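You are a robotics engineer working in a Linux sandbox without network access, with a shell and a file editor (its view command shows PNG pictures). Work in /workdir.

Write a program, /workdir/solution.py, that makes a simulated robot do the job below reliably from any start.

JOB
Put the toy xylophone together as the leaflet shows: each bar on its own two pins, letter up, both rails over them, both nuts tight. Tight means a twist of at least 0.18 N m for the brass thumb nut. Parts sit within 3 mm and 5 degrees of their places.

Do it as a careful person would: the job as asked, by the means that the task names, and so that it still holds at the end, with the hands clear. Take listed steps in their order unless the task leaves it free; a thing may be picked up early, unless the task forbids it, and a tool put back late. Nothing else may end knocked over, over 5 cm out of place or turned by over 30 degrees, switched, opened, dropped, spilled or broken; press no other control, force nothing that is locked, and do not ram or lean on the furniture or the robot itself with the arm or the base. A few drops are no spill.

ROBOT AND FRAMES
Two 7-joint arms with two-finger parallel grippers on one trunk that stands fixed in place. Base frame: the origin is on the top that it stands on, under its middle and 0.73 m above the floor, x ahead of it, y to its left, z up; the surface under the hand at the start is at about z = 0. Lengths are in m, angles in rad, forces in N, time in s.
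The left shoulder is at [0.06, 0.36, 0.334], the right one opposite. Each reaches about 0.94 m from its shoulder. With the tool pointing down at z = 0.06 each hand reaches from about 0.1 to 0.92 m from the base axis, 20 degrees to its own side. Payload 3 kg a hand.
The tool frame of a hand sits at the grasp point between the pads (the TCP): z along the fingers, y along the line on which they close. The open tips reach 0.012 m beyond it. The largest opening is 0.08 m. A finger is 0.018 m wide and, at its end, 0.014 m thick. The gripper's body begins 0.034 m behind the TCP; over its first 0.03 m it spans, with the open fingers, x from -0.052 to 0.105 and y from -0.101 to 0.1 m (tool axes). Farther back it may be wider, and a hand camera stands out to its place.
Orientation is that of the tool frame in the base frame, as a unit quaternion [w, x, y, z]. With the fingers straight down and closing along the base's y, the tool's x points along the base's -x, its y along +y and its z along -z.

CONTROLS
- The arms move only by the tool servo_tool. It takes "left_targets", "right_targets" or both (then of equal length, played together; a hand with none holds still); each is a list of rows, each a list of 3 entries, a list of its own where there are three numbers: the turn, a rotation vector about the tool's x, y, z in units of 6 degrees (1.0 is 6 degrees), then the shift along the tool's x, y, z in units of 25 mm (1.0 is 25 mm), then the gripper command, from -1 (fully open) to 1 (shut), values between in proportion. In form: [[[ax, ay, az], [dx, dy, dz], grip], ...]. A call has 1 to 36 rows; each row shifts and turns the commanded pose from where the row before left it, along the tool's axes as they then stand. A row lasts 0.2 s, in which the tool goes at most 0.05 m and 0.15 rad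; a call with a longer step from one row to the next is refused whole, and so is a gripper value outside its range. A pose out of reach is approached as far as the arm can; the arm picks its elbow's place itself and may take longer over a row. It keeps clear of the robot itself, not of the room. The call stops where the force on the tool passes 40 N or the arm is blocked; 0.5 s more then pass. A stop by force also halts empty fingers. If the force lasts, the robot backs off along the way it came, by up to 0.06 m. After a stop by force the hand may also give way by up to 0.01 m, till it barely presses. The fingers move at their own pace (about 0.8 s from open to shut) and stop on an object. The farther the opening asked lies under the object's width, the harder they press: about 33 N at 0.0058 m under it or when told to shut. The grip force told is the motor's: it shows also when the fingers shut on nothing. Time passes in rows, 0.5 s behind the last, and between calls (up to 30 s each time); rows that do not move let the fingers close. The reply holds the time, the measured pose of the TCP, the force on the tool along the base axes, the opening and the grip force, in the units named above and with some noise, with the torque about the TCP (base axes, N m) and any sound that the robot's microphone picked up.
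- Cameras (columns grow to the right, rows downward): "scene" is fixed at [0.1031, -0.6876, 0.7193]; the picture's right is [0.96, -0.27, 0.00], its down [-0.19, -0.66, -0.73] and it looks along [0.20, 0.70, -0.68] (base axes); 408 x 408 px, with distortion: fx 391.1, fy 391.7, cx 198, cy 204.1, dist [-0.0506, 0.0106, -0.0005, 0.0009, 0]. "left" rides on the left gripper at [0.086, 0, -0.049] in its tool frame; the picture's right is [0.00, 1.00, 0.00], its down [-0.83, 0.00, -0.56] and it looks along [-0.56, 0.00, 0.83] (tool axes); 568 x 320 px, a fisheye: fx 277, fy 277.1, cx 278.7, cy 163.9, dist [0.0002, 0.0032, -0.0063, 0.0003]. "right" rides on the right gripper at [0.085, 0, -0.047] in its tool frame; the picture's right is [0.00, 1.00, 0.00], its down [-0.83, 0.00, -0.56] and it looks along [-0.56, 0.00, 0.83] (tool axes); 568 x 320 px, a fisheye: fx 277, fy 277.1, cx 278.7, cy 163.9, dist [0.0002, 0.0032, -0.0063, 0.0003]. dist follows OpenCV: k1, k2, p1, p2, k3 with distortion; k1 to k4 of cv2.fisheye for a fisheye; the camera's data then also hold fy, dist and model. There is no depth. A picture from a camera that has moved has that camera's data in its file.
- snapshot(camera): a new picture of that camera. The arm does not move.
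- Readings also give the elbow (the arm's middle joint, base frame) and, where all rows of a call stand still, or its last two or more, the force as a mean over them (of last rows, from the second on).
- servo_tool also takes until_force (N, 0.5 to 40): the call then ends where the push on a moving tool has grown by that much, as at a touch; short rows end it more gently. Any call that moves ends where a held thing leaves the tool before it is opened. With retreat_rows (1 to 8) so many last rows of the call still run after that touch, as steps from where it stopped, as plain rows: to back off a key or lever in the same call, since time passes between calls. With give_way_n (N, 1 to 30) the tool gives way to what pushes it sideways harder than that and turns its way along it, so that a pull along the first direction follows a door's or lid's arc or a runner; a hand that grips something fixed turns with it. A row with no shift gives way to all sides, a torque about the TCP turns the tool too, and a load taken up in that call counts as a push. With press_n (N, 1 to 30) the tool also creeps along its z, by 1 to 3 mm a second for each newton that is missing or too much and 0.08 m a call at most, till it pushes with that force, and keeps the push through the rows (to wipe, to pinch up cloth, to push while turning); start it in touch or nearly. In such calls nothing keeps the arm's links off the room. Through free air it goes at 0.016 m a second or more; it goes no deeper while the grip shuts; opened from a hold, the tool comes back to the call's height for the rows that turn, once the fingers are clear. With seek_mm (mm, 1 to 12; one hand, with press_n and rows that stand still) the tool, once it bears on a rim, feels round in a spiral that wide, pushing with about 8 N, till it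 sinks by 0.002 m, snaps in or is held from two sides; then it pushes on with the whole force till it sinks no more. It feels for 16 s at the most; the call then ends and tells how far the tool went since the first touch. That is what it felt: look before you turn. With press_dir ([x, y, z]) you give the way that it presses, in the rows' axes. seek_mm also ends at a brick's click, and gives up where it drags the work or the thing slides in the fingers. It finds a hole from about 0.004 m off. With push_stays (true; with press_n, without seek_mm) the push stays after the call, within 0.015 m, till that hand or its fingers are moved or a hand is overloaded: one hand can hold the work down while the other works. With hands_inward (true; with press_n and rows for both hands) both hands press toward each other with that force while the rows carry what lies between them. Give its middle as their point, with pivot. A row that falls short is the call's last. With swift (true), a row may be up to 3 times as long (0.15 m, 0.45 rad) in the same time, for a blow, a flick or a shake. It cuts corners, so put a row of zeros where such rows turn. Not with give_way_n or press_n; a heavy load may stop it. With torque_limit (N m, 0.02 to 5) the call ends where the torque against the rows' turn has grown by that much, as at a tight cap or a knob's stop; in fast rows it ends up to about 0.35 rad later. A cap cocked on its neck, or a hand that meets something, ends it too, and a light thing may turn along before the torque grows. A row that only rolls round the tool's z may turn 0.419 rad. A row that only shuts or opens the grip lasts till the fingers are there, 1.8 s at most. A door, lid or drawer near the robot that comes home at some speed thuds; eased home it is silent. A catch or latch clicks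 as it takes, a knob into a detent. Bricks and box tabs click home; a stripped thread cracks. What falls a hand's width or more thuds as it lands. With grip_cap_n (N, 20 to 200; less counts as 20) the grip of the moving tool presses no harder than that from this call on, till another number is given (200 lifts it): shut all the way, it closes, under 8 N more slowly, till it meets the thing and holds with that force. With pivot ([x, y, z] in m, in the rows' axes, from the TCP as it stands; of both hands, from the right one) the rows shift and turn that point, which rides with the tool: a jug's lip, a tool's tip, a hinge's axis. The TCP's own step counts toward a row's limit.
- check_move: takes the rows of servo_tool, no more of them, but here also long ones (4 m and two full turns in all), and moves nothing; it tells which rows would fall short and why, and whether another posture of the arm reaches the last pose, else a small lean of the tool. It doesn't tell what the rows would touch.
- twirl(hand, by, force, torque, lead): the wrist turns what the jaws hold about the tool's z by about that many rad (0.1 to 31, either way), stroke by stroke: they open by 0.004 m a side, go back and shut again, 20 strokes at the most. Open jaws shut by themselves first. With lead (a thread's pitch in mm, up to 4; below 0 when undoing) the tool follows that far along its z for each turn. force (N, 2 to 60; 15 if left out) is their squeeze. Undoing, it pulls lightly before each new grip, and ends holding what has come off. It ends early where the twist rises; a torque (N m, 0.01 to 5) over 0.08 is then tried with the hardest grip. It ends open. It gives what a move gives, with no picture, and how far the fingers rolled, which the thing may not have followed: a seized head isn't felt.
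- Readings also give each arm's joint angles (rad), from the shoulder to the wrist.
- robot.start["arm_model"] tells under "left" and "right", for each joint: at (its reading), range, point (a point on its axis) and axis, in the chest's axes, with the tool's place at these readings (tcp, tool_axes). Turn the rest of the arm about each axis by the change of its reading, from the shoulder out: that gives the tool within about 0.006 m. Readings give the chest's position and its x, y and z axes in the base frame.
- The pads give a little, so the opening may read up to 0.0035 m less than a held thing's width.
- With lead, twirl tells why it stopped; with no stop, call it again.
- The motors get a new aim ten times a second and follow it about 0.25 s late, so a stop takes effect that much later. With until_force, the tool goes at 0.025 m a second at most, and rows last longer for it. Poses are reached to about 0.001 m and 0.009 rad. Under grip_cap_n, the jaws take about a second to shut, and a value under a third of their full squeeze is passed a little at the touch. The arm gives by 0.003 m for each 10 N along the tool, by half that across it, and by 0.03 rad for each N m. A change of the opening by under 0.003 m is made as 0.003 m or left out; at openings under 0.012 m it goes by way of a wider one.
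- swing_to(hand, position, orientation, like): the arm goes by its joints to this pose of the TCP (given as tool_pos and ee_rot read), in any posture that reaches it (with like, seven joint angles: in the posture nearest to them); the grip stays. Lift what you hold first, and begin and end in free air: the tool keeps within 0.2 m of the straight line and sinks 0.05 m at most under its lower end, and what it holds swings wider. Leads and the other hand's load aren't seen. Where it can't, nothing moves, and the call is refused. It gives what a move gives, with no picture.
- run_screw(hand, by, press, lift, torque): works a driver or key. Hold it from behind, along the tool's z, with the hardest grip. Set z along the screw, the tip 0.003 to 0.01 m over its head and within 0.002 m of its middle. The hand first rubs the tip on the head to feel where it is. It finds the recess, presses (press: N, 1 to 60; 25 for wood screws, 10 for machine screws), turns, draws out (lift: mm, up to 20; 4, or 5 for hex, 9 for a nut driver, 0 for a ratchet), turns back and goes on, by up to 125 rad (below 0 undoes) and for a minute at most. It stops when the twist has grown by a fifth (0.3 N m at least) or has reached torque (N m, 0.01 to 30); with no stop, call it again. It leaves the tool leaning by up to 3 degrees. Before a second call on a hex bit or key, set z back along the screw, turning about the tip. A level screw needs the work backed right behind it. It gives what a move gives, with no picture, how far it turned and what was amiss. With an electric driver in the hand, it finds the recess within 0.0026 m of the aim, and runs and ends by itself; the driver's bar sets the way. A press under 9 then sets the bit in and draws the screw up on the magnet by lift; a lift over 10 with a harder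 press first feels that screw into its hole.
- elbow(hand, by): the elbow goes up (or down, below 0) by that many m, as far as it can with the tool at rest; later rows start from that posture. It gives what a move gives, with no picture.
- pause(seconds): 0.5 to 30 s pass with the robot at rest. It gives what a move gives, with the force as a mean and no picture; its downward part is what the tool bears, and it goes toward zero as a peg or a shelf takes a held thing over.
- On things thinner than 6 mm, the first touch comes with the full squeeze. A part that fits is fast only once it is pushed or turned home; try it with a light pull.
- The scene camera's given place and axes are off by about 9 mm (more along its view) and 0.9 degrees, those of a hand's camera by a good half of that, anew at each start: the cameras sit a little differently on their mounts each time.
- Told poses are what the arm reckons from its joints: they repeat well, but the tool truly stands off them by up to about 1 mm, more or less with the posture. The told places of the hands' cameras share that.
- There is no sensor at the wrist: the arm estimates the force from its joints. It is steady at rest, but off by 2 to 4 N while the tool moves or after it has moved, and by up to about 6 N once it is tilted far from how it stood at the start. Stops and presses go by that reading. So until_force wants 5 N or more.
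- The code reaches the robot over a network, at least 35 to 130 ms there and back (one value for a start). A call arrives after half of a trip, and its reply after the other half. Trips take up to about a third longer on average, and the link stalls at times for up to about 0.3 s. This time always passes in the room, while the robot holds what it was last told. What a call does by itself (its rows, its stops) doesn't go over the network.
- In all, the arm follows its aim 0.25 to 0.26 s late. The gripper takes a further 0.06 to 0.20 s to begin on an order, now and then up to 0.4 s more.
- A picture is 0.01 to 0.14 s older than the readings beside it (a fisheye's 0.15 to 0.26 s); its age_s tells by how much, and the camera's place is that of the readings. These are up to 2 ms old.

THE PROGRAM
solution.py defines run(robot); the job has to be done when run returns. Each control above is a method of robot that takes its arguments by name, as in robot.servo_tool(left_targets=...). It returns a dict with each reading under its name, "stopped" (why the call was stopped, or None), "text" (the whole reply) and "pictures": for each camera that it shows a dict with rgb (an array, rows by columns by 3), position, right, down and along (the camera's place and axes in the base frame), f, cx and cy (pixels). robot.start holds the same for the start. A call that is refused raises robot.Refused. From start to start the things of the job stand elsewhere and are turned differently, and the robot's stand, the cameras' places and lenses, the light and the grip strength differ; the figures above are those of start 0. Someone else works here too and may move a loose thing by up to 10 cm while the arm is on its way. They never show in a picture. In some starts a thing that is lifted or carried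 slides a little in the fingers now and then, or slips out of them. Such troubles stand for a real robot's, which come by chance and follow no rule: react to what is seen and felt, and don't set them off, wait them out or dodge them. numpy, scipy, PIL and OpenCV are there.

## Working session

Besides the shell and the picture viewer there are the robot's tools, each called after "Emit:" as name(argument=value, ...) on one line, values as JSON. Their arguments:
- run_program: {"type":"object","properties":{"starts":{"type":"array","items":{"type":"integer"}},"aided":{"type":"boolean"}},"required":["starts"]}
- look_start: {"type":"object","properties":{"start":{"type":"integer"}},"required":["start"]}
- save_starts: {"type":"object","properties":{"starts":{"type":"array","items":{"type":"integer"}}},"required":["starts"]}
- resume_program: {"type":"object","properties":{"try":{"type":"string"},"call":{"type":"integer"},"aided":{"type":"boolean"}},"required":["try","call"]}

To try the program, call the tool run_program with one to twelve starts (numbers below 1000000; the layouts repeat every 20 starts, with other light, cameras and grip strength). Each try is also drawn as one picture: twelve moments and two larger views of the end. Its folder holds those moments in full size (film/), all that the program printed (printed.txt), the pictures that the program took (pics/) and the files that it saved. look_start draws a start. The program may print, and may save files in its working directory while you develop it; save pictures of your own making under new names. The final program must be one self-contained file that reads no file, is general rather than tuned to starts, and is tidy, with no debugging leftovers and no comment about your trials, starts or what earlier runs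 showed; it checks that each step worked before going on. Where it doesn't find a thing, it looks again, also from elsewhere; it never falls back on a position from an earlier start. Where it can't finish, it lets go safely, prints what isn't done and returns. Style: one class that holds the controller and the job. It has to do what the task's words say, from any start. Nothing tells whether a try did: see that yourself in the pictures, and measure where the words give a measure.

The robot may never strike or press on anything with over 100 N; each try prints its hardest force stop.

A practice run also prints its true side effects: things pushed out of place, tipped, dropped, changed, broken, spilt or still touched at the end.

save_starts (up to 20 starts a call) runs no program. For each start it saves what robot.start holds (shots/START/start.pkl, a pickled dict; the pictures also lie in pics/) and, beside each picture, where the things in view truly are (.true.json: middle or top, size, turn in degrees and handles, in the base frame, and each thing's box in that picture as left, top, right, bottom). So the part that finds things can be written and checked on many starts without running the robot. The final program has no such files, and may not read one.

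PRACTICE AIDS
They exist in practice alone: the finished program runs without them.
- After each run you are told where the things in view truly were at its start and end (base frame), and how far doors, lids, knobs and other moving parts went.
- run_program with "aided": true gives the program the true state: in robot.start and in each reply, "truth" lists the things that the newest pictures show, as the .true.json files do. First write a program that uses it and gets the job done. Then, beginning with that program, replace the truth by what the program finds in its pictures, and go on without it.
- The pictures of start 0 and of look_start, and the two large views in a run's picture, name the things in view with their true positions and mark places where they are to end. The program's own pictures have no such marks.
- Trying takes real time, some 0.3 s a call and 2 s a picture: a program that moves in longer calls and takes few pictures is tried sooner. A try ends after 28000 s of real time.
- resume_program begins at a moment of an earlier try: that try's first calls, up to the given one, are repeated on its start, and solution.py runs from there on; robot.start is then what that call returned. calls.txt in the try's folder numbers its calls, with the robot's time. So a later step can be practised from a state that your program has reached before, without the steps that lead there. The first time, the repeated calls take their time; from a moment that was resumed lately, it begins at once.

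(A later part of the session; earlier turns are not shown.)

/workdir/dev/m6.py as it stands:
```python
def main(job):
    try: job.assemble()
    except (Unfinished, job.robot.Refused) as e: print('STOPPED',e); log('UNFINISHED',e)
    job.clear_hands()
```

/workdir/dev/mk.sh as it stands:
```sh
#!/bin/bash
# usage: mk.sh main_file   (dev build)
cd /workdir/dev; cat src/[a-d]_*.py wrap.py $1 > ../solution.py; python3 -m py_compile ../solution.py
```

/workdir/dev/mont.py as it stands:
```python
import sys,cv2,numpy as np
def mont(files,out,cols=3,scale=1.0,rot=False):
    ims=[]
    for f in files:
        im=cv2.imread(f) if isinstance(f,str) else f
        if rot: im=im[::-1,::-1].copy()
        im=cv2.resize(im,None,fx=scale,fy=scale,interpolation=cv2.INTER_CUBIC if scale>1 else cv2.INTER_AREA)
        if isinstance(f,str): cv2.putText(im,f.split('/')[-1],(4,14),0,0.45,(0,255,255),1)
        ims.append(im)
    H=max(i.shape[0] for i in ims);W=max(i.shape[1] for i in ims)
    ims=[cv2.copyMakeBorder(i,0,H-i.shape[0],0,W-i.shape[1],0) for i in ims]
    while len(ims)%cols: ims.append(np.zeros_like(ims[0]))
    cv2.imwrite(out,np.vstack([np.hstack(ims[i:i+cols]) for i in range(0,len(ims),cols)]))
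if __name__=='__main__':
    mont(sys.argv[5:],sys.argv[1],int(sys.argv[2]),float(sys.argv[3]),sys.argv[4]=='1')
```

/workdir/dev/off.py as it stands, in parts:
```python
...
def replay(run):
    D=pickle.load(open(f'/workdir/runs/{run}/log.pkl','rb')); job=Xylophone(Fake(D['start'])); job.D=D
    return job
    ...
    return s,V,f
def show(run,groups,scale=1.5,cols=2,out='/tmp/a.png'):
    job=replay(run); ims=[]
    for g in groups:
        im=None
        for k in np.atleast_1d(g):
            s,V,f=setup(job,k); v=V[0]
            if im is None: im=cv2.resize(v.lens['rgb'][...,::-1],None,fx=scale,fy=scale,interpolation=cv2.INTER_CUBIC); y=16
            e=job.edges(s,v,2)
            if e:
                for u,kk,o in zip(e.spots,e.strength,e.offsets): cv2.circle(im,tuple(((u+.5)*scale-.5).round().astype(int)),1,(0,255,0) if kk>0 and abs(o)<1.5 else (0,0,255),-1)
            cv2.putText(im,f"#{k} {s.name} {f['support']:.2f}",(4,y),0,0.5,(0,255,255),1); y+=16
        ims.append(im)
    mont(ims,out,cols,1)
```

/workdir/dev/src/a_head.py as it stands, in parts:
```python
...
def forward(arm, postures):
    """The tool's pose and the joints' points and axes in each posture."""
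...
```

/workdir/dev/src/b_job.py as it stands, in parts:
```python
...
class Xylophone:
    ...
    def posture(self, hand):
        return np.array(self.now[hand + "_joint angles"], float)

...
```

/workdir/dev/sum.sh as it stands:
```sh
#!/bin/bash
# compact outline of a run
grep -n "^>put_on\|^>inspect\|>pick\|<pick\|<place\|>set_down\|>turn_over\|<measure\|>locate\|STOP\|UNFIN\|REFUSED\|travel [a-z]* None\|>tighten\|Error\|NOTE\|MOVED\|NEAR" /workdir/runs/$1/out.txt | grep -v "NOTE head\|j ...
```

```bash
cd /workdir/dev; sed -n '705,762p;841,851p;1092,1104p;1229,1240p' ../runs/026_start12/out.txt | grep -v "fit#.* 0\.[0-4][0-9] .*r\[.*zzz\|TRUTH" | awk '!/fit#/ || !seen[$2 $5]++' | grep -v "fit#.* 0\.[0-3]" | cut -c1-200; sed -n '1093,1104p' ../runs/026_start12/out.txt | grep "TRUTH\|fit" | cut -c1-200
```

```text
  >pick keeper rail t=976.0 n=584
     travel left 0 [265.3  93.1 115. ] q [-0.4 -1.2  1.6  2.8  1.4  1.2 -0.6] risk [0.3] calls 1 cpu 0.3
     slide True [264.8  92.6  89.4] err [ 0.2 -0.2 -0.4] [0.04, -0.25, 0.17] F [1.1, -0.6, -0.3] op 0.03 q [-0.4 -1.2  1.7  2.8  1.5  1.1 -0.6]
     slide True [265.   92.7  54.3] err [-0.3 -0.1 -0.2] [-0.3, 0.21, -0.31] F [-0.2, 1.0, -0.1] op 0.03 q [-0.5 -1.2  1.8  2.8  1.7  1.1 -0.6]
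     slide True [264.8  92.7 115. ] err [-0.3  0.4 -0.4] [-0.11, 0.03, -0.11] F [0.8, -0.3, 0.4] op 0.0152 q [-0.4 -1.2  1.6  2.8  1.5  1.2 -0.6]
  <pick left
  >place left keeper rail t=996.3 n=594
    >line_up left keeper rail t=996.3 n=594
       STOP swing_to stopped (left hand): the held thing left the tool; the commanded pose is now the measured one
       NOTE stopped (left hand) the held thing left the tool; the commanded pose is now the measured one
       swing 0 tilt 0 0 0 rot 24 z 0.13 0.12 0.12 dev 0.00 [-0.2  0.7  1.4  2.5 -1.   0.8 -2.3] [-0.   0.3  0.  -0.1 -0.2  0.2 -0.4] [229.3 -82.  115. ] err 0.20
       travel left None [213.7 -74.6 120.9] q [-0.2  0.8  1.4  2.4 -1.1  0.9 -2.4] risk [0.1] calls 7 cpu 2.5
    <line_up None
  <place False
  >measure keeper rail t=1009.7 n=602
     travel right 8 [224.5 -82.4 225.1] q [-0.  -1.1  1.1  2.8  1.   1.3 -1.7] risk [0.4] calls 2 cpu 0.7
     travel right 0 [151.4  -8.4 224.4] q [ 1.  -0.4  0.3  2.8  0.2  0.8  1.6] risk [0.4] calls 3 cpu 0.7
     travel right 0 [224.9  17.7 224.4] q [ 1.3 -0.2 -0.1  2.6 -0.   0.7 -3.1] risk [0.1] calls 3 cpu 0.7
     fit#317 v103 keeper rail 0.72 [121.9  17.5  31.4] r[ 9.3 -6.7 38.4] d [-5.  -5.3 -5.5] r[ 7.1 -0.1  4.2] 
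     fit#322 v103 keeper rail 0.45 [116.7  17.3  35.3] r[83.  16.2 37.3] d [-8.8 -0.9  2.5] r[-7.2  1.4  2.9] 
     fit#332 v103 keeper rail 0.71 [121.6  17.2  31.5] r[10.4 -6.2 38.5] d [ 5.  -7.3  2. ] r[-51.6   2.2   3.8] 
     fit#334 v103 keeper rail 0.46 [115.9  17.   35. ] r[83.2 16.3 37.3] d [ 0.7 -1.1  2.3] r[-7.   1.4  2.9] 
  <measure True
  >pick keeper rail t=1040.3 n=619
     travel left 1 [137.7  29.3 115.4] q [-0.4  1.1  1.6  2.7 -1.3  1.3 -0.2] risk [0.3] calls 3 cpu 0.8
     fit#335 v106 keeper rail 0.90 [123.5  17.4  32. ] r[ 8.9 -7.4 38.1] d [ 1.7 -0.9  0.5] r[-0.1 -0.6 -0.1] 
     slide True [139.9  28.9  80.5] err [ 0.2 -0.5 -0.3] [0.21, 0.24, -0.24] F [1.0, -0.3, 0.1] op 0.03 q [-0.3  1.1  1.4  2.7 -1.4  1.3 -0.2]
     slide True [139.8  28.6  44.6] err [-0.1 -0.2 -0.4] [0.24, -0.08, -0.23] F [0.0, -0.3, -0.5] op 0.03 q [-0.2  1.1  1.3  2.6 -1.5  1.2 -0.2]
     STOP servo_tool stopped in row 6 (left hand): the held thing left the tool; the commanded pose is now the measured one
     slide False [139.7  28.4 115. ] err [  0.3   0.6 -10. ] [-0.15, 0.08, -0.04] F [0.8, -1.1, -1.1] op 0.0 q [-0.3  1.1  1.5  2.7 -1.3  1.3 -0.2]
     slide True [140.  29. 115.] err [ 0.  -0.1  0. ] [0.0, -0.0, -0.0] F [0.5, 2.8, -1.8] op 0.0232 q [-0.4  1.1  1.6  2.7 -1.3  1.3 -0.2]
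  <pick None
  >measure keeper rail t=1071.1 n=636
  >pick keeper rail t=1135.5 n=667
     travel left 0 [144.   34.8 115.1] q [-0.4  1.1  1.6  2.8 -1.4  1.3 -3.3] risk [1.] calls 2 cpu 0.7
     slide True [144.2  35.   80.5] err [-0.3 -0.3  0.3] [-0.01, -0.21, 0.02] F [0.0, 2.2, 1.6] op 0.03 q [-0.3  1.1  1.5  2.8 -1.5  1.2 -3.3]
     fit#403 v116 keeper rail 0.88 [128.4  22.8  31.9] r[  1.5 -10.6  36.4] d [-0.1  0.   0. ] r[-0.  -0.3 -0. ] 
     slide True [144.1  34.9  45.7] err [-0.2 -0.3 -0.2] [-0.19, 0.04, 0.01] F [2.5, 1.0, -0.7] op 0.03 q [-0.3  1.1  1.3  2.7 -1.6  1.2 -3.2]
     slide True [144.   34.8 115. ] err [0.2 0.5 0. ] [-0.0, -0.0, -0.0] F [2.3, 0.1, 0.1] op 0.0152 q [-0.4  1.1  1.6  2.8 -1.4  1.3 -3.3]
  <pick left
  >place left keeper rail t=1159.2 n=678
  <measure True
  >pick thumb nut t=1505.1 n=912
     swing 0 tilt 0 4 4 rot 25 z 0.13 0.11 0.11 dev 0.00 [ 2.2  1.  -1.6  2.8  1.3  1.1  0.6] [-0.   0.1  0.1 -0.   0.   0.1  0.5] [ 371.  -249.1  115. ] err 0.47
     swing 0 tilt 7 7 5 rot 33 z 0.17 0.15 0.15 dev 0.00 [ 2.2  1.  -1.6  2.6  1.3  1.  -1. ] [-0.   0.1  0.   0.   0.1  0.1 -0.6] [ 423.4 -155.2  150.6] err 0.16
     travel right 4 [ 370.9 -250.   114.5] q [ 2.2  0.8 -1.6  2.8  1.2  0.8 -2.8] risk [0.6] calls 12 cpu 5.0
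     slide True [ 370.7 -252.1   61.3] err [ 0.1  0.3 -0.7] [-0.04, -0.11, 0.24] F [1.7, -0.8, 1.4] op 0.04 q [ 2.   0.7 -1.3  2.8  1.4  0.7 -3. ]
     slide True [ 370.8 -251.9  115. ] err [-0.8  0.9  0.2] [-0.15, -0.06, -0.0] F [-0.3, 0.5, 1.5] op 0.04 q [ 2.2  0.7 -1.6  2.8  1.2  0.8 -2.8]
  <pick None
  >measure thumb nut t=1532.2 n=931
>inspect  t=1768.1 n=1088
   travel right 0 [292.4 -36.5 135.1] q [-0.8 -0.9  1.6  2.5  1.2  1.4  0. ] risk [0.] calls 1 cpu 0.7
  >check_seat thumb nut  t=1772.6 n=1091
    >measure thumb nut t=1772.6 n=1091
       travel right 0 [222.  -33.4 124.9] q [-0.2 -0.8  1.6  2.7  1.2  0.9 -0.9] risk [0.2] calls 1 cpu 0.7
       travel right 8 [222.7 -34.9 124.5] q [-0.2 -0.9  1.6  2.7  1.3  1.  -0.2] risk [0.2] calls 1 cpu 0.7
       travel right 8 [222.2 -36.4 124.9] q [-0.2 -0.9  1.6  2.7  1.3  1.   1.4] risk [0.2] calls 1 cpu 0.8
      TRUTH [('frame', [0.26, -0.039, 0.035], 0, -90.0), ('nut', [0.225, -0.039, 0.066], 0, -56.0), ('nut', [0.371, -0.252, 0.017], 0, -151.0)]
     fit#493 v144 thumb nut 0.91 [ 370.7 -252.1   15.8] r[-3.6  0.8  0. ] d [-0.1 -2.3  0.3] r[ 0.4 -0.1  0. ] 
      TRUTH [('frame', [0.26, -0.039, 0.035], 0, -90.0), ('nut', [0.225, -0.039, 0.066], 0, -56.0), ('nut', [0.332, -0.289, 0.017], 0, -154.0)]
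     fit#494 v145 thumb nut 0.00 [ 370.7 -252.1   15.8] r[ 0. -0. -0.] d [ 0. -0.  0.] r[ 0. -0.  0.] 
```

```bash
cd /workdir/dev; ./mk.sh m6.py
```

```text
(no output)
```

Emit:
run_program(starts=[1,12,13,14,16,17,18,19], aided=true)

```text
start 1: the program ran to its end; ended at 1396 s after 812 calls; force stops 0; side effects: none; picture: runs/027_start1/film.png
truly, at the start (base frame, m): xylophone frame middle [0.264, 0.009, 0.035], turned -88.0 degrees; blue tone bar middle [0.242, 0.225, 0.021], turned -90.0 degrees; red tone bar middle [0.242, 0.275, 0.021], turned -90.0 degrees; pink tone bar middle [0.242, 0.325, 0.021], turned -90.0 degrees; yellow tone bar middle [0.242, 0.375, 0.021], turned -90.0 degrees; keeper rail middle [0.3, 0.425, 0.021], turned 0.0 degrees; green tone bar middle [0.229, -0.195, 0.021], turned -89.0 degrees; purple tone bar middle [0.23, -0.245, 0.021], turned -89.0 degrees; orange tone bar middle [0.231, -0.295, 0.021], turned -89.0 degrees; teal tone bar middle [0.232, -0.345, 0.021], turned -89.0 degrees; keeper rail middle [0.291, -0.393, 0.021], turned 1.0 degrees; brass thumb nut middle [0.405, 0.32, 0.017], turned 151.0 degrees; brass thumb nut middle [0.348, -0.301, 0.017], turned 15.0 degrees; xylophone leaflet middle [0.573, -0.001, 0.133], turned -91.0 degrees; pale parts board middle [0.284, -0.294, 0.01], turned -89.0 degrees
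truly, at the end (base frame, m): xylophone frame middle [0.257, 0.008, 0.035], turned -91.0 degrees; blue tone bar middle [0.257, -0.046, 0.036], turned -91.0 degrees; red tone bar middle [0.26, 0.127, 0.036], turned -91.0 degrees; pink tone bar middle [0.255, -0.111, 0.036], turned -91.0 degrees; yellow tone bar middle [0.258, 0.062, 0.036], turned -91.0 degrees; keeper rail middle [0.222, 0.009, 0.058], turned -88.0 degrees; green tone bar middle [0.258, 0.028, 0.036], turned -91.0 degrees; purple tone bar middle [0.256, -0.078, 0.036], turned -91.0 degrees; orange tone bar middle [0.26, 0.093, 0.044], turned -89.0 degrees; teal tone bar middle [0.257, -0.013, 0.036], turned -91.0 degrees; keeper rail middle [0.137, 0.05, 0.047], turned 173.0 degrees; brass thumb nut middle [0.405, 0.32, 0.017], turned 151.0 degrees; brass thumb nut middle [0.348, -0.301, 0.017], turned 15.0 degrees; pale parts board middle [0.284, -0.294, 0.01], turned -89.0 degrees; buggy wing middle [0.4, 0.6, 0.043], turned -90.0 degrees; buggy aerial middle [0.4, 0.655, 0.058], turned -90.0 degrees
STOPPED the keeper rail is out of reach
done: ['red', 'orange', 'yellow', 'green', 'teal', 'blue', 'purple', 'pink', 'keeper'] t 1396.3 calls 812 pics 137 cpu 426 ['rail 408mm -86deg', 'rail 408mm 86deg', 'rail 408mm -86deg', 'rail 408mm 86deg', 'rail 409mm -87deg', 'rail 409mm 87deg', 'rail 409mm -87deg', 'rail 409mm 87deg']

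start 12: the program ran to its end; ended at 1299 s after 750 calls; force stops 0; side effects: none; picture: runs/027_start12/film.png
truly, at the start (base frame, m): xylophone frame middle [0.26, -0.039, 0.035], turned -89.0 degrees; blue tone bar middle [0.242, 0.16, 0.021], turned -90.0 degrees; red tone bar middle [0.242, 0.21, 0.021], turned -90.0 degrees; pink tone bar middle [0.242, 0.26, 0.021], turned -90.0 degrees; yellow tone bar middle [0.242, 0.31, 0.021], turned -90.0 degrees; keeper rail middle [0.299, 0.36, 0.021], turned 0.0 degrees; green tone bar middle [0.234, -0.248, 0.021], turned -93.0 degrees; purple tone bar middle [0.231, -0.298, 0.021], turned -93.0 degrees; orange tone bar middle [0.228, -0.348, 0.021], turned -93.0 degrees; teal tone bar middle [0.225, -0.397, 0.021], turned -93.0 degrees; keeper rail middle [0.279, -0.451, 0.021], turned -3.0 degrees; brass thumb nut middle [0.431, 0.303, 0.017], turned 146.0 degrees; brass thumb nut middle [0.373, -0.25, 0.017], turned -151.0 degrees; xylophone leaflet middle [0.556, -0.038, 0.133], turned -89.0 degrees; pale parts board middle [0.28, -0.351, 0.01], turned -93.0 degrees
truly, at the end (base frame, m): xylophone frame middle [0.257, -0.041, 0.035], turned -92.0 degrees; blue tone bar middle [0.256, -0.095, 0.036], turned -91.0 degrees; red tone bar middle [0.259, 0.078, 0.036], turned -91.0 degrees; pink tone bar middle [0.254, -0.16, 0.036], turned -92.0 degrees; yellow tone bar middle [0.258, 0.013, 0.036], turned -91.0 degrees; keeper rail middle [0.36, -0.061, 0.008], turned 91.0 degrees; green tone bar middle [0.256, -0.021, 0.036], turned -91.0 degrees; purple tone bar middle [0.255, -0.127, 0.036], turned -92.0 degrees; orange tone bar middle [0.26, 0.045, 0.036], turned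 -91.0 degrees; teal tone bar middle [0.257, -0.061, 0.036], turned -92.0 degrees; keeper rail middle [0.279, -0.451, 0.021], turned -3.0 degrees; brass thumb nut middle [0.431, 0.303, 0.017], turned 146.0 degrees; brass thumb nut middle [0.373, -0.25, 0.017], turned -151.0 degrees; buggy wing middle [0.4, 0.55, 0.043], turned -90.0 degrees; buggy aerial middle [0.4, 0.605, 0.058], turned -90.0 degrees; pale parts board middle [0.28, -0.351, 0.01], turned -93.0 degrees
STOPPED the keeper rail is nowhere to be seen
done: ['red', 'orange', 'yellow', 'green', 'teal', 'blue', 'purple', 'pink'] t 1298.9 calls 750 pics 135 cpu 374 ['frame 5mm -2deg']

start 13: the program ran to its end; ended at 1140 s after 747 calls; force stops 0; side effects: none; picture: runs/027_start13/film.png
truly, at the start (base frame, m): xylophone frame middle [0.353, 0.013, 0.035], turned -81.0 degrees; blue tone bar middle [0.292, 0.225, 0.021], turned -90.0 degrees; red tone bar middle [0.292, 0.275, 0.021], turned -90.0 degrees; pink tone bar middle [0.292, 0.325, 0.021], turned -90.0 degrees; yellow tone bar middle [0.292, 0.375, 0.021], turned -90.0 degrees; keeper rail middle [0.35, 0.425, 0.021], turned 0.0 degrees; green tone bar middle [0.287, -0.199, 0.021], turned -92.0 degrees; purple tone bar middle [0.285, -0.249, 0.021], turned -92.0 degrees; orange tone bar middle [0.283, -0.299, 0.021], turned -92.0 degrees; teal tone bar middle [0.281, -0.349, 0.021], turned -92.0 degrees; keeper rail middle [0.337, -0.401, 0.021], turned -2.0 degrees; brass thumb nut middle [0.458, 0.322, 0.017], turned -9.0 degrees; brass thumb nut middle [0.499, -0.228, 0.009], turned 56.0 degrees; xylophone leaflet middle [0.61, 0.034, 0.133], turned -91.0 degrees; pale parts board middle [0.335, -0.301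, 0.01], turned -92.0 degrees
truly, at the end (base frame, m): xylophone frame middle [0.352, 0.013, 0.035], turned -81.0 degrees; blue tone bar middle [0.36, -0.04, 0.036], turned -81.0 degrees; red tone bar middle [0.334, 0.131, 0.036], turned -82.0 degrees; pink tone bar middle [0.37, -0.105, 0.036], turned -81.0 degrees; yellow tone bar middle [0.345, 0.067, 0.036], turned -81.0 degrees; keeper rail middle [0.317, 0.007, 0.052], turned -78.0 degrees; green tone bar middle [0.349, 0.034, 0.036], turned -81.0 degrees; purple tone bar middle [0.366, -0.073, 0.036], turned -81.0 degrees; orange tone bar middle [0.34, 0.099, 0.036], turned -81.0 degrees; teal tone bar middle [0.356, -0.006, 0.036], turned -81.0 degrees; keeper rail middle [0.386, 0.019, 0.052], turned -85.0 degrees; brass thumb nut middle [0.318, 0.008, 0.066], turned -79.0 degrees; brass thumb nut middle [0.387, 0.019, 0.066], turned 105.0 degrees; buggy wing middle [0.45, 0.6, 0.043], turned -90.0 degrees; dark parts board middle [0.345, 0.325, 0.01], turned -90.0 degrees; pale parts board middle [0.336, -0.301, 0.01], turned -92.0 degrees
done: ['red', 'orange', 'yellow', 'green', 'teal', 'blue', 'purple', 'pink', 'keeper', 'keeper', 'thumb', 'thumb'] t 1140.0 calls 747 pics 105 cpu 167 ['rail 410mm -76deg', 'rail 410mm 76deg', 'rail 410mm -76deg', 'rail 410mm 76deg', 'rail 70mm 6deg', 'rail 70mm -6deg', 'rail 70mm 6deg', 'rail 70mm -6deg']

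start 14: the program ran to its end; ended at 1155 s after 743 calls; force stops 0; side effects: none; picture: runs/027_start14/film.png
truly, at the start (base frame, m): xylophone frame middle [0.32, -0.016, 0.035], turned 97.0 degrees; blue tone bar middle [0.293, 0.225, 0.021], turned -90.0 degrees; red tone bar middle [0.293, 0.275, 0.021], turned -90.0 degrees; pink tone bar middle [0.293, 0.325, 0.021], turned -90.0 degrees; yellow tone bar middle [0.293, 0.375, 0.021], turned -90.0 degrees; keeper rail middle [0.35, 0.425, 0.021], turned 0.0 degrees; green tone bar middle [0.295, -0.224, 0.021], turned -90.0 degrees; purple tone bar middle [0.295, -0.274, 0.021], turned -90.0 degrees; orange tone bar middle [0.295, -0.324, 0.021], turned -90.0 degrees; teal tone bar middle [0.295, -0.374, 0.021], turned -90.0 degrees; keeper rail middle [0.352, -0.424, 0.021], turned 0.0 degrees; brass thumb nut middle [0.4, 0.238, 0.017], turned -138.0 degrees; brass thumb nut middle [0.442, -0.342, 0.017], turned -177.0 degrees; xylophone leaflet middle [0.62, 0.006, 0.133], turned -90.0 degrees; pale parts board middle [0.347, -0.324, 0.01], turned -90.0 degrees
truly, at the end (base frame, m): xylophone frame middle [0.32, -0.018, 0.035], turned 97.0 degrees; blue tone bar middle [0.314, 0.035, 0.036], turned 97.0 degrees; red tone bar middle [0.334, -0.136, 0.036], turned 97.0 degrees; pink tone bar middle [0.306, 0.101, 0.036], turned 97.0 degrees; yellow tone bar middle [0.326, -0.071, 0.036], turned 97.0 degrees; keeper rail middle [0.354, -0.014, 0.052], turned -80.0 degrees; green tone bar middle [0.323, -0.038, 0.036], turned 97.0 degrees; purple tone bar middle [0.309, 0.069, 0.036], turned 97.0 degrees; orange tone bar middle [0.33, -0.103, 0.036], turned 97.0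 degrees; teal tone bar middle [0.318, 0.003, 0.036], turned 97.0 degrees; keeper rail middle [0.286, -0.021, 0.052], turned 93.0 degrees; brass thumb nut middle [0.354, -0.013, 0.066], turned -180.0 degrees; brass thumb nut middle [0.285, -0.022, 0.066], turned -163.0 degrees; buggy wing middle [0.45, 0.6, 0.043], turned -90.0 degrees; pale parts board middle [0.347, -0.324, 0.01], turned -90.0 degrees; dark parts board middle [0.345, 0.325, 0.01], turned -90.0 degrees
done: ['red', 'orange', 'yellow', 'green', 'teal', 'blue', 'purple', 'pink', 'keeper', 'keeper', 'thumb', 'thumb'] t 1154.6 calls 743 pics 107 cpu 159 ['rail 413mm -80deg', 'rail 413mm 80deg', 'rail 413mm -80deg', 'rail 413mm 80deg', 'rail 69mm 6deg', 'rail 69mm -6deg', 'rail 69mm 6deg', 'rail 69mm -6deg']

start 16: the program ran to its end; ended at 1182 s after 762 calls; force stops 0; side effects: none; picture: runs/027_start16/film.png
truly, at the start (base frame, m): xylophone frame middle [0.295, 0.009, 0.035], turned -170.0 degrees; blue tone bar middle [0.292, 0.225, 0.021], turned -90.0 degrees; red tone bar middle [0.292, 0.275, 0.021], turned -90.0 degrees; pink tone bar middle [0.292, 0.325, 0.021], turned -90.0 degrees; yellow tone bar middle [0.292, 0.375, 0.021], turned -90.0 degrees; keeper rail middle [0.35, 0.425, 0.021], turned 0.0 degrees; green tone bar middle [0.287, -0.226, 0.021], turned -90.0 degrees; purple tone bar middle [0.287, -0.276, 0.021], turned -90.0 degrees; orange tone bar middle [0.287, -0.326, 0.021], turned -90.0 degrees; teal tone bar middle [0.286, -0.376, 0.021], turned -90.0 degrees; keeper rail middle [0.344, -0.427, 0.021], turned 0.0 degrees; brass thumb nut middle [0.483, 0.279, 0.017], turned 41.0 degrees; brass thumb nut middle [0.432, -0.254, 0.017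], turned 108.0 degrees; xylophone leaflet middle [0.62, -0.006, 0.133], turned -90.0 degrees; pale parts board middle [0.339, -0.327, 0.01], turned -90.0 degrees
truly, at the end (base frame, m): xylophone frame middle [0.295, 0.011, 0.035], turned -170.0 degrees; blue tone bar middle [0.242, 0.003, 0.036], turned -170.0 degrees; red tone bar middle [0.413, 0.032, 0.036], turned -170.0 degrees; pink tone bar middle [0.177, -0.008, 0.036], turned -170.0 degrees; yellow tone bar middle [0.348, 0.02, 0.036], turned -170.0 degrees; keeper rail middle [0.29, 0.046, 0.052], turned 13.0 degrees; green tone bar middle [0.315, 0.015, 0.036], turned -170.0 degrees; purple tone bar middle [0.21, -0.003, 0.036], turned -170.0 degrees; orange tone bar middle [0.38, 0.026, 0.036], turned -170.0 degrees; teal tone bar middle [0.275, 0.009, 0.036], turned -170.0 degrees; keeper rail middle [0.301, -0.022, 0.052], turned 6.0 degrees; brass thumb nut middle [0.289, 0.046, 0.066], turned 0.0 degrees; brass thumb nut middle [0.301, -0.023, 0.066], turned 42.0 degrees; buggy wing middle [0.45, 0.6, 0.043], turned -90.0 degrees; dark parts board middle [0.345, 0.325, 0.01], turned -90.0 degrees; pale parts board middle [0.339, -0.327, 0.01], turned -90.0 degrees
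done: ['red', 'orange', 'yellow', 'green', 'teal', 'blue', 'purple', 'pink', 'keeper', 'keeper', 'thumb', 'thumb'] t 1181.6 calls 762 pics 109 cpu 183 ['rail 69mm 6deg', 'rail 69mm -6deg', 'rail 69mm 6deg', 'rail 69mm -6deg', 'rail 69mm 6deg', 'rail 69mm -6deg', 'rail 69mm 6deg', 'rail 69mm -6deg']

start 17: the program ran to its end; ended at 1619 s after 1009 calls; force stops 0; side effects: none; picture: runs/027_start17/film.png
truly, at the start (base frame, m): xylophone frame middle [0.372, 0.008, 0.035], turned 75.0 degrees; blue tone bar middle [0.293, 0.225, 0.021], turned -90.0 degrees; red tone bar middle [0.293, 0.275, 0.021], turned -90.0 degrees; pink tone bar middle [0.293, 0.325, 0.021], turned -90.0 degrees; yellow tone bar middle [0.293, 0.375, 0.021], turned -90.0 degrees; keeper rail middle [0.35, 0.425, 0.021], turned 0.0 degrees; green tone bar middle [0.293, -0.205, 0.021], turned -90.0 degrees; purple tone bar middle [0.293, -0.255, 0.021], turned -90.0 degrees; orange tone bar middle [0.293, -0.305, 0.021], turned -90.0 degrees; teal tone bar middle [0.293, -0.355, 0.021], turned -90.0 degrees; keeper rail middle [0.35, -0.405, 0.021], turned 0.0 degrees; brass thumb nut middle [0.48, 0.356, 0.017], turned -101.0 degrees; brass thumb nut middle [0.473, -0.301, 0.017], turned 100.0 degrees; xylophone leaflet middle [0.621, -0.012, 0.133], turned -88.0 degrees; pale parts board middle [0.345, -0.305, 0.01], turned -90.0 degrees; dark parts board middle [0.345, 0.325, 0.01], turned -90.0 degrees
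truly, at the end (base frame, m): xylophone frame middle [0.373, 0.008, 0.035], turned 74.0 degrees; blue tone bar middle [0.387, 0.06, 0.036], turned 75.0 degrees; red tone bar middle [0.341, -0.106, 0.036], turned 75.0 degrees; pink tone bar middle [0.404, 0.124, 0.036], turned 75.0 degrees; yellow tone bar middle [0.358, -0.043, 0.036], turned 75.0 degrees; keeper rail middle [0.406, -0.001, 0.052], turned -102.0 degrees; green tone bar middle [0.367, -0.011, 0.036], turned 75.0 degrees; purple tone bar middle [0.396, 0.092, 0.036], turned 74.0 degrees; orange tone bar middle [0.35, -0.075, 0.036], turned 74.0 degrees; teal tone bar middle [0.378, 0.029, 0.036], turned 75.0 degrees; keeper rail middle [0.34, 0.018, 0.052], turned 71.0 degrees; brass thumb nut middle [0.406, -0.001, 0.066], turned 162.0 degrees; brass thumb nut middle [0.339, 0.018, 0.066], turned 151.0 degrees; buggy wing middle [0.45, 0.6, 0.043], turned -90.0 degrees; dark parts board middle [0.345, 0.325, 0.01], turned -90.0 degrees; pale parts board middle [0.345, -0.305, 0.01], turned -90.0 degrees
done: ['red', 'orange', 'yellow', 'green', 'teal', 'blue', 'purple', 'pink', 'keeper', 'keeper', 'thumb', 'thumb'] t 1618.5 calls 1009 pics 150 cpu 291 ['rail 409mm 78deg', 'rail 409mm -78deg', 'rail 409mm 78deg', 'rail 409mm -78deg', 'rail 70mm 6deg', 'rail 70mm -6deg', 'rail 70mm 6deg', 'rail 70mm -6deg']

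start 18: the program ran to its end; ended at 1090 s after 698 calls; force stops 0; side effects: none; picture: runs/027_start18/film.png
truly, at the start (base frame, m): xylophone frame middle [0.289, 0.011, 0.035], turned -78.0 degrees; blue tone bar middle [0.292, 0.225, 0.021], turned -90.0 degrees; red tone bar middle [0.292, 0.275, 0.021], turned -90.0 degrees; pink tone bar middle [0.292, 0.325, 0.021], turned -90.0 degrees; yellow tone bar middle [0.292, 0.375, 0.021], turned -90.0 degrees; keeper rail middle [0.35, 0.425, 0.021], turned 0.0 degrees; green tone bar middle [0.289, -0.217, 0.021], turned -89.0 degrees; purple tone bar middle [0.289, -0.267, 0.021], turned -89.0 degrees; orange tone bar middle [0.29, -0.317, 0.021], turned -89.0 degrees; teal tone bar middle [0.291, -0.367, 0.021], turned -89.0 degrees; keeper rail middle [0.349, -0.416, 0.021], turned 1.0 degrees; brass thumb nut middle [0.47, 0.211, 0.017], turned 90.0 degrees; brass thumb nut middle [0.435, -0.34, 0.017], turned -166.0 degrees; xylophone leaflet middle [0.618, -0.025, 0.133], turned -92.0 degrees; pale parts board middle [0.343, -0.316, 0.01], turned -89.0 degrees; window sash middle [0.852, -0.042, 0.685], turned to 0.0 degrees (shut 0.0, open 80.0)
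truly, at the end (base frame, m): xylophone frame middle [0.288, 0.011, 0.035], turned -78.0 degrees; blue tone bar middle [0.298, -0.041, 0.036], turned -78.0 degrees; red tone bar middle [0.263, 0.127, 0.036], turned -78.0 degrees; pink tone bar middle [0.312, -0.106, 0.036], turned -78.0 degrees; yellow tone bar middle [0.276, 0.063, 0.036], turned -78.0 degrees; keeper rail middle [0.254, 0.003, 0.052], turned -75.0 degrees; green tone bar middle [0.283, 0.031, 0.036], turned -78.0 degrees; purple tone bar middle [0.305, -0.073, 0.036], turned -78.0 degrees; orange tone bar middle [0.27, 0.096, 0.036], turned -78.0 degrees; teal tone bar middle [0.292, -0.009, 0.036], turned -78.0 degrees; keeper rail middle [0.322, 0.019, 0.052], turned 99.0 degrees; brass thumb nut middle [0.254, 0.003, 0.066], turned 22.0 degrees; brass thumb nut middle [0.322, 0.018, 0.066], turned -144.0 degrees; buggy wing middle [0.45, 0.6, 0.043], turned -90.0 degrees; dark parts board middle [0.345, 0.325, 0.01], turned -90.0 degrees; pale parts board middle [0.343, -0.316, 0.01], turned -89.0 degrees
truly, parts that move: window sash turns from 0 (shut) to 80 (open) degrees: 0 at the start, 0 to 0 on the way, 0 at the end
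done: ['red', 'orange', 'yellow', 'green', 'teal', 'blue', 'purple', 'pink', 'keeper', 'keeper', 'thumb', 'thumb'] t 1090.2 calls 698 pics 101 cpu 157 ['rail 431mm -75deg', 'rail 431mm 75deg', 'rail 431mm -75deg', 'rail 431mm 75deg', 'rail 70mm 7deg', 'rail 70mm -7deg', 'rail 70mm 7deg', 'rail 70mm -7deg']

start 19: the program ran to its end; ended at 1180 s after 740 calls; force stops 0; side effects: none; picture: runs/027_start19/film.png
truly, at the start (base frame, m): xylophone frame middle [0.283, 0.006, 0.035], turned -88.0 degrees; blue tone bar middle [0.293, 0.225, 0.021], turned -90.0 degrees; red tone bar middle [0.293, 0.275, 0.021], turned -90.0 degrees; pink tone bar middle [0.293, 0.325, 0.021], turned -90.0 degrees; yellow tone bar middle [0.293, 0.375, 0.021], turned -90.0 degrees; keeper rail middle [0.35, 0.425, 0.021], turned 0.0 degrees; green tone bar middle [0.275, -0.208, 0.021], turned -89.0 degrees; purple tone bar middle [0.276, -0.258, 0.021], turned -89.0 degrees; orange tone bar middle [0.277, -0.308, 0.021], turned -89.0 degrees; teal tone bar middle [0.278, -0.358, 0.021], turned -89.0 degrees; keeper rail middle [0.337, -0.407, 0.021], turned 1.0 degrees; brass thumb nut middle [0.419, 0.359, 0.017], turned -17.0 degrees; brass thumb nut middle [0.458, -0.214, 0.017], turned -36.0 degrees; xylophone leaflet middle [0.617, -0.013, 0.133], turned -88.0 degrees; dark parts board middle [0.345, 0.325, 0.01], turned -90.0 degrees; pale parts board middle [0.33, -0.307, 0.01], turned -89.0 degrees
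truly, at the end (base frame, m): xylophone frame middle [0.283, 0.008, 0.035], turned -88.0 degrees; blue tone bar middle [0.286, -0.046, 0.036], turned -87.0 degrees; red tone bar middle [0.278, 0.127, 0.036], turned -88.0 degrees; pink tone bar middle [0.288, -0.111, 0.036], turned -88.0 degrees; yellow tone bar middle [0.281, 0.062, 0.036], turned -88.0 degrees; keeper rail middle [0.249, 0.006, 0.052], turned -84.0 degrees; green tone bar middle [0.283, 0.029, 0.036], turned -88.0 degrees; purple tone bar middle [0.287, -0.078, 0.036], turned -88.0 degrees; orange tone bar middle [0.28, 0.095, 0.036], turned -87.0 degrees; teal tone bar middle [0.284, -0.012, 0.036], turned -88.0 degrees; keeper rail middle [0.317, 0.01, 0.052], turned 89.0 degrees; brass thumb nut middle [0.249, 0.007, 0.066], turned -98.0 degrees; brass thumb nut middle [0.318, 0.01, 0.066], turned -28.0 degrees; buggy wing middle [0.45, 0.6, 0.043], turned -90.0 degrees; dark parts board middle [0.345, 0.325, 0.01], turned -90.0 degrees; pale parts board middle [0.33, -0.307, 0.01], turned -89.0 degrees
done: ['red', 'orange', 'yellow', 'green', 'teal', 'blue', 'purple', 'pink', 'keeper', 'keeper', 'thumb', 'thumb'] t 1180.3 calls 740 pics 109 cpu 155 ['rail 422mm -86deg', 'rail 422mm 86deg', 'rail 422mm -86deg', 'rail 422mm 86deg', 'rail 69mm 6deg', 'rail 69mm -6deg', 'rail 69mm 6deg', 'rail 69mm -6deg']
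```

```bash
cd /workdir/dev; ./sum.sh 027_start1 | grep -v "MOVED keeper\|place True\|<pick [lr]" | cut -c1-110; echo; ./sum.sh 027_start12 | grep -v "MOVED keeper\|place True\|<pick [lr]"| cut -c1-110
```

```text
1:>locate frame t=0.0 n=0
46:>put_on red bar t=86.0 n=54
47:  >pick red bar t=86.0 n=54
82:>put_on orange bar t=146.4 n=99
83:  >pick orange bar t=146.4 n=99
87:  <pick None
96:  <measure False
97:  >locate orange bar t=182.2 n=122
109:    <measure False
149:    <measure True
151:  >pick orange bar t=302.4 n=193
186:>put_on yellow bar t=378.2 n=237
187:  >pick yellow bar t=378.2 n=237
222:>put_on green bar t=449.9 n=280
223:  >pick green bar t=449.9 n=280
257:>put_on teal bar t=499.6 n=317
258:  >pick teal bar t=499.6 n=317
317:    <measure True
320:>put_on blue bar t=564.3 n=357
321:  >pick blue bar t=564.3 n=357
355:>put_on purple bar t=624.8 n=394
356:  >pick purple bar t=624.8 n=394
390:>put_on pink bar t=683.6 n=434
391:  >pick pink bar t=683.6 n=434
426:>inspect  t=751.6 n=478
486:>put_on keeper rail t=770.4 n=490
487:  >pick keeper rail t=770.4 n=490
521:>put_on keeper rail t=822.2 n=526
522:  >pick keeper rail t=822.2 n=526
535:     STOP servo_tool stopped in row 6 (right hand): the held thing left the tool; the commanded pose is no
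538:  <pick None
589:  <measure True
590:  >pick keeper rail t=883.4 n=565
614:      MOVED xylophone frame (array([0.3, 0. , 0. ]), -90.0) [0.257, 0.008, 0.035] -91.0 0
618:    >set_down right t=932.0 n=590
628:  <place False
659:  <measure True
660:  >pick keeper rail t=982.8 n=622
675:  >set_down left t=1008.3 n=638
678:     travel left None [343.5  60.6 224.3] q [-0.8 -0.9  1.4  2.4  1.   1.6 -0. ] risk [0.] calls 0 cpu 2.8
679:     STOP servo_tool stopped in row 12 (left hand): the force on the tool changed by as much as was asked;
685:      MOVED orange tone bar (array([0.3, 0.1, 0. ]), -91.0) [0.26, 0.093, 0.044] -89.0 10
752:  <measure False
753:  >locate keeper rail t=1060.1 n=664
811:    <measure False
886:    <measure False
962:    <measure False
1018:    <measure False
1102:    <measure False
1170:    <measure True
1172:  >pick keeper rail t=1368.8 n=807
1173:     travel right None [ 340.3 -449.2  264.8] q [-0.2 -0.5 -0.   2.7 -0.1  1.3 -0.2] risk [0.1] calls 0 c
1174:UNFINISHED the keeper rail is out of reach
1175:>set_down left t=1385.9 n=810
1177:>set_down right t=1385.9 n=810

1:>locate frame t=0.0 n=0
44:>put_on red bar t=85.7 n=53
45:  >pick red bar t=85.7 n=53
80:>put_on orange bar t=137.1 n=88
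81:  >pick orange bar t=137.1 n=88
116:>put_on yellow bar t=215.8 n=138
117:  >pick yellow bar t=215.8 n=138
153:>put_on green bar t=295.2 n=188
154:  >pick green bar t=295.2 n=188
188:>put_on teal bar t=353.6 n=228
189:  >pick teal bar t=353.6 n=228
226:>put_on blue bar t=440.6 n=279
227:  >pick blue bar t=440.6 n=279
261:>put_on purple bar t=496.2 n=316
262:  >pick purple bar t=496.2 n=316
297:>put_on pink bar t=576.1 n=366
298:  >pick pink bar t=576.1 n=366
332:>inspect  t=637.2 n=406
392:>put_on keeper rail t=660.5 n=421
393:  >pick keeper rail t=660.5 n=421
407:      MOVED xylophone frame (array([ 0.3, -0. ,  0. ]), -89.0) [0.257, -0.041, 0.035] -91.0 0
415:    >set_down left t=694.1 n=444
424:  <place False
451:  <measure False
452:  >locate keeper rail t=743.9 n=473
481:    <measure False
510:    <measure False
539:    <measure False
568:    <measure False
597:    <measure False
626:    <measure False
657:    <measure False
726:    <measure False
755:    <measure False
784:    <measure False
813:    <measure False
842:    <measure False
871:    <measure False
900:    <measure False
950:    <measure False
955:UNFINISHED the keeper rail is nowhere to be seen
956:>set_down left t=1291.0 n=745
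958:>set_down right t=1291.0 n=745
```

```bash
cd /workdir/dev; sed -n 392,452p ../runs/027_start12/out.txt | grep -v "TRUTH" | cut -c1-190; python3 - <<'E'
from off import *
job=replay('027_start12'); V=job.D['views']
ids=[v.id for v in V if 428<v.n<480][:9]
ims=[cv2.putText(V[i].lens['rgb'][...,::-1].copy(),str(i),(10,20),0,0.6,(0,255,255),2) for i in ids]
mont(ims,'/tmp/a.png',3,1)
for n,h,q0,q,q1,l,room in job.D['swings']:
    if 428<n<446:
        job.now[h+'_joint angles']=q1; T=forward(job.arms[h],q1[None])[0][0]
        print(n,h,q0.round(2),q.round(2),q1.round(2),l,(room.min(1)*1000).round(),(T[:3,3]*1000).round())
E
```

```text
>put_on keeper rail t=660.5 n=421
  >pick keeper rail t=660.5 n=421
     swing 1 tilt 35 35 32 rot 43 z 0.22 0.16 0.16 dev 0.01 [-0.7 -0.2  0.4  2.7  1.3  0.4  0.2] [-0.2  0.2  0.4 -0.1  0.6 -0.4  0.3] [490.4 448.1 163.8] err 0.32
     travel left 1 [320.8 359.2 115.2] q [-1.1  0.2  1.2  2.7  2.6 -0.5  0.6] risk [1.1] calls 4 cpu 2.6
     fit#141 v63 keeper rail 0.95 [299.6 359.8  21. ] r[ 0.1 -0.2 -0.2] d [ 1.2  0.7 -0.4] r[-0.  -0.3 -0.1] 
     slide True [321.6 359.7  66. ] err [-0.8 -0.1 -0. ] [-0.23, 0.11, 0.43] F [-0.3, 1.3, -2.7] op 0.0312 q [-0.7  0.3  0.9  2.7  2.3 -0.3  1. ]
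     fit#142 v64 keeper rail 0.88 [299.6 359.9  20.5] r[ 0.   0.3 -0.2] d [ 0.   0.1 -0.5] r[ 0.   0.3 -0. ] 
     slide True [321.6 359.8  30.5] err [ 0.3 -0.1 -1. ] [0.23, 0.11, -0.02] F [0.6, 0.7, -1.3] op 0.0312 q [-0.3  0.4  0.5  2.7  2.1 -0.2  1.3]
     slide True [322.  359.7 115. ] err [ 0.1 -0.5  1. ] [-0.0, -0.11, -0.11] F [0.2, 0.2, -1.4] op 0.0152 q [-1.1  0.3  1.3  2.7  2.6 -0.5  0.7]
  <pick left
  >place left keeper rail t=682.5 n=435
    >line_up left keeper rail t=682.5 n=435
       travel left 1 [224.5 -16.1 114.8] q [-0.5 -0.5  1.8  2.6  0.9  0.6 -1. ] risk [0.3] calls 7 cpu 2.2
      MOVED xylophone frame (array([ 0.3, -0. ,  0. ]), -89.0) [0.257, -0.041, 0.035] -91.0 0
       fit#143 v65 keeper rail 0.00 [226.2 -38.8 105. ] r[-0.2 -0.2 94.5] d [-0.6  0.   0.2] r[-0.  -0.1  0. ] 
       fit#144 v65 keeper rail 0.00 [226.1 -38.1 105.1] r[-0.2 -0.2 94.5] d [0.  0.1 0.3] r[-0.  -0.1 -0. ] 
       fit#145 v65 keeper rail 0.07 [226.3 -36.1 101.4] r[ 8.5 -8.2 94.1] d [ 0.  -0.3  0.2] r[ 0.  -0.6 -0.1] 
       fit#146 v65 keeper rail 0.00 [226.2 -39.5 108.8] r[-8.5  7.5 94.2] d [ 0. -0.  0.] r[ 0. -0.  0.] 
       fit#147 v65 keeper rail 0.84 [225.5 -33.3  97.5] r[ 16.8 -16.   94. ] d [ 0.   0.3 -0.4] r[ 0.  -0.7  0.6] 
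    <line_up None
    >set_down left t=694.1 n=444
       slide True [224.4 -16.2 164.2] err [-0.7  0.3  0.5] [0.07, 0.41, -0.49] F [0.2, -0.4, -0.9] op 0.0152 q [-0.2 -0.5  1.4  2.6  0.8  0.7 -0.9]
       travel left 8 [315.8  59.8 223.9] q [-0.2 -0.9  1.3  2.8  0.9  0.7 -2.8] risk [0.7] calls 4 cpu 1.2
       travel left 3 [348.1 -40.2 136. ] q [-0.8 -0.9  1.7  2.4  1.4  1.  -1.6] risk [0.9] calls 3 cpu 3.4
       slide True [347.8 -40.1  61.3] err [ 0.2  1.  -0.5] [0.23, -0.08, -0.07] F [0.8, 1.5, -0.9] op 0.0152 q [-0.9 -0.9  2.   2.4  1.5  0.9 -1.6]
       slide True [347.8 -40.1  45.3] err [ 0.4 -0.5  1. ] [-0.01, -0.16, -0.07] F [1.8, 1.0, 0.7] op 0.0152 q [-1.  -0.9  2.1  2.3  1.5  0.8 -1.7]
       slide True [348.2 -40.6 115. ] err [-0.3 -0.3 -0.7] [0.0, 0.0, 0.0] F [-0.6, 1.5, -1.8] op 0.0232 q [-0.9 -0.8  1.9  2.4  1.4  0.8 -1.6]
    <set_down None
  <place False
  >measure keeper rail t=720.3 n=457
     travel right 8 [ 371.1 -110.2  224.6] q [ 0.5 -0.3  0.2  2.7  0.1  0.7 -1.4] risk [0.1] calls 2 cpu 0.7
     travel right 0 [297.6 -37.4 225.2] q [ 0.7 -0.3  0.2  2.7  0.1  0.7  1.3] risk [0.1] calls 2 cpu 0.7
     travel right 8 [325.  -10.8 223.9] q [-0.5 -0.9  1.4  2.5  1.   1.1  1.4] risk [0.] calls 3 cpu 0.7
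     fit#148 v67 keeper rail 0.28 [353.1 -58.9  17.9] r[26.3 23.3 89.8] d [ -1.1  -5.1 -14.5] r[31.8  8.1 -1.1] 
     fit#149 v67 keeper rail 0.24 [355.2 -61.   13.5] r[27.6 26.7 88. ] d [1.5 3.5 3.3] r[34.6 -0.6  0.6] 
     fit#150 v67 keeper rail 0.25 [355.2 -61.1  13.3] r[28.2 27.3 87.9] d [1.4 4.5 1. ] r[ 5.4 -0.4  0.7] 
     fit#151 v67 keeper rail 0.30 [361.  -57.8   6.3] r[-34.8 -34.8  85.4] d [ 4.6 -0.1 -4.5] r[-14.5   0.2   0.1] 
     fit#152 v67 keeper rail 0.25 [355.2 -61.2  13.3] r[28.8 27.8 87.8] d [ 1.3  4.4 -1.5] r[-24.   -0.3   0.8] 
     fit#153 v67 keeper rail 0.30 [361.  -57.9   6.4] r[-35.  -35.   85.3] d [ 4.6  2.2 -3.9] r[15.2  0.2  0.1] 
     fit#154 v67 keeper rail 0.17 [359.9 -58.8  23. ] r[80.  80.5 61.6] d [ 3.7 12.8  1.3] r[15.1 -0.1 -0.2] 
     fit#155 v67 keeper rail 0.24 [355.3 -61.5  13.5] r[27.7 26.7 88.1] d [3.7 3.4 3.3] r[34.6 -0.7  0.6] 
     fit#156 v67 keeper rail 0.24 [355.2 -61.5  13.4] r[28.3 27.2 87.9] d [3.7 4.6 1. ] r[ 5.4 -0.5  0.8] 
     fit#157 v67 keeper rail 0.22 [361.  -62.    6.3] r[-34.8 -34.9  85.4] d [ 3.1 -0.1 -4.5] r[-14.5   0.2   0. ] 
     fit#158 v67 keeper rail 0.24 [355.2 -61.6  13.3] r[28.8 27.7 87.8] d [ 3.6  4.5 -1.5] r[-24.   -0.3   0.9] 
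     fit#159 v67 keeper rail 0.21 [361.  -62.2   6.4] r[-35.  -35.   85.3] d [ 3.   2.2 -3.9] r[15.3  0.2  0.1] 
     fit#160 v67 keeper rail 0.15 [360.  -62.2  22.8] r[79.7 80.3 61.8] d [ 2.9 12.6  1.3] r[14.7 -0.1 -0.2] 
     fit#161 v67 keeper rail 0.27 [355.2 -60.3  13.4] r[27.6 26.8 88. ] d [-0.6  3.4  3.2] r[34.7 -0.5  0.5] 
     fit#162 v67 keeper rail 0.28 [355.2 -60.4  13.2] r[28.2 27.4 87.8] d [-0.6  4.5  0.9] r[ 5.4 -0.4  0.7] 
     fit#163 v67 keeper rail 0.29 [361.  -57.6   6.3] r[-34.8 -34.8  85.4] d [ 2.1 -0.1 -4.5] r[-14.5   0.2   0.1] 
     fit#164 v67 keeper rail 0.28 [355.2 -60.6  13. ] r[29.  28.1 87.7] d [-0.8  4.2 -1.6] r[-23.6  -0.2   0.8] 
     fit#165 v67 keeper rail 0.31 [361.  -57.7   6.4] r[-35.  -35.   85.3] d [ 2.1  2.2 -3.9] r[15.3  0.2  0.1] 
     fit#166 v67 keeper rail 0.17 [360.2 -58.6  22.3] r[80.1 80.6 61.6] d [ 1.2 12.1  1.5] r[15.2 -0.1 -0.1] 
  <measure False
  >locate keeper rail t=743.9 n=473
436 left [-1.09  0.26  1.26  2.66  2.57 -0.48  0.68] [-0.8   0.05  1.56  2.79  2.14 -0.31  0.12] [-0.76  0.05  1.52  2.79  2.13 -0.32  0.12] keeper rail [  8. 304.  72. 138.  78.] [340. 250. 126.]
438 left [-0.76  0.05  1.52  2.79  2.13 -0.32  0.12] [-0.64 -0.04  1.67  2.78  1.86 -0.11  0.14] [-0.61 -0.07  1.64  2.78  1.88 -0.08  0.13] keeper rail [ 19. 231. 102. 175.  99.] [330. 132. 128.]
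439 left [-0.61 -0.07  1.64  2.78  1.88 -0.08  0.13] [-0.52 -0.14  1.81  2.77  1.59  0.1   0.16] [-0.52 -0.13  1.81  2.78  1.57  0.09  0.18] keeper rail [ 16. 148.  60. 169. 181.] [252.  34. 119.]
439 left [-0.76  0.05  1.52  2.79  2.13 -0.32  0.12] [-0.52 -0.14  1.81  2.77  1.59  0.1   0.16] [-0.52 -0.13  1.81  2.78  1.57  0.09  0.18] keeper rail [ 16. 148.  60. 169.  99.] [252.  34. 119.]
440 left [-0.52 -0.13  1.81  2.78  1.57  0.09  0.18] [-0.48 -0.32  1.8   2.65  1.08  0.5  -0.06] [-0.49 -0.32  1.8   2.65  1.08  0.5  -0.06] keeper rail [ 16. 101.  74. 189. 180.] [211. -32. 121.]
441 left [-0.49 -0.32  1.8   2.65  1.08  0.5  -0.06] [-0.49 -0.43  1.75  2.61  0.88  0.64 -0.45] [-0.5  -0.41  1.75  2.61  0.85  0.62 -0.43] keeper rail [ 19.  99. 116. 236. 180.] [232. -22. 124.]
442 left [-0.5  -0.41  1.75  2.61  0.85  0.62 -0.43] [-0.46 -0.48  1.77  2.63  0.91  0.62 -0.99] [-0.48 -0.46  1.78  2.63  0.88  0.59 -0.95] keeper rail [ 13.  98. 151. 273. 180.] [225. -15. 115.]
```

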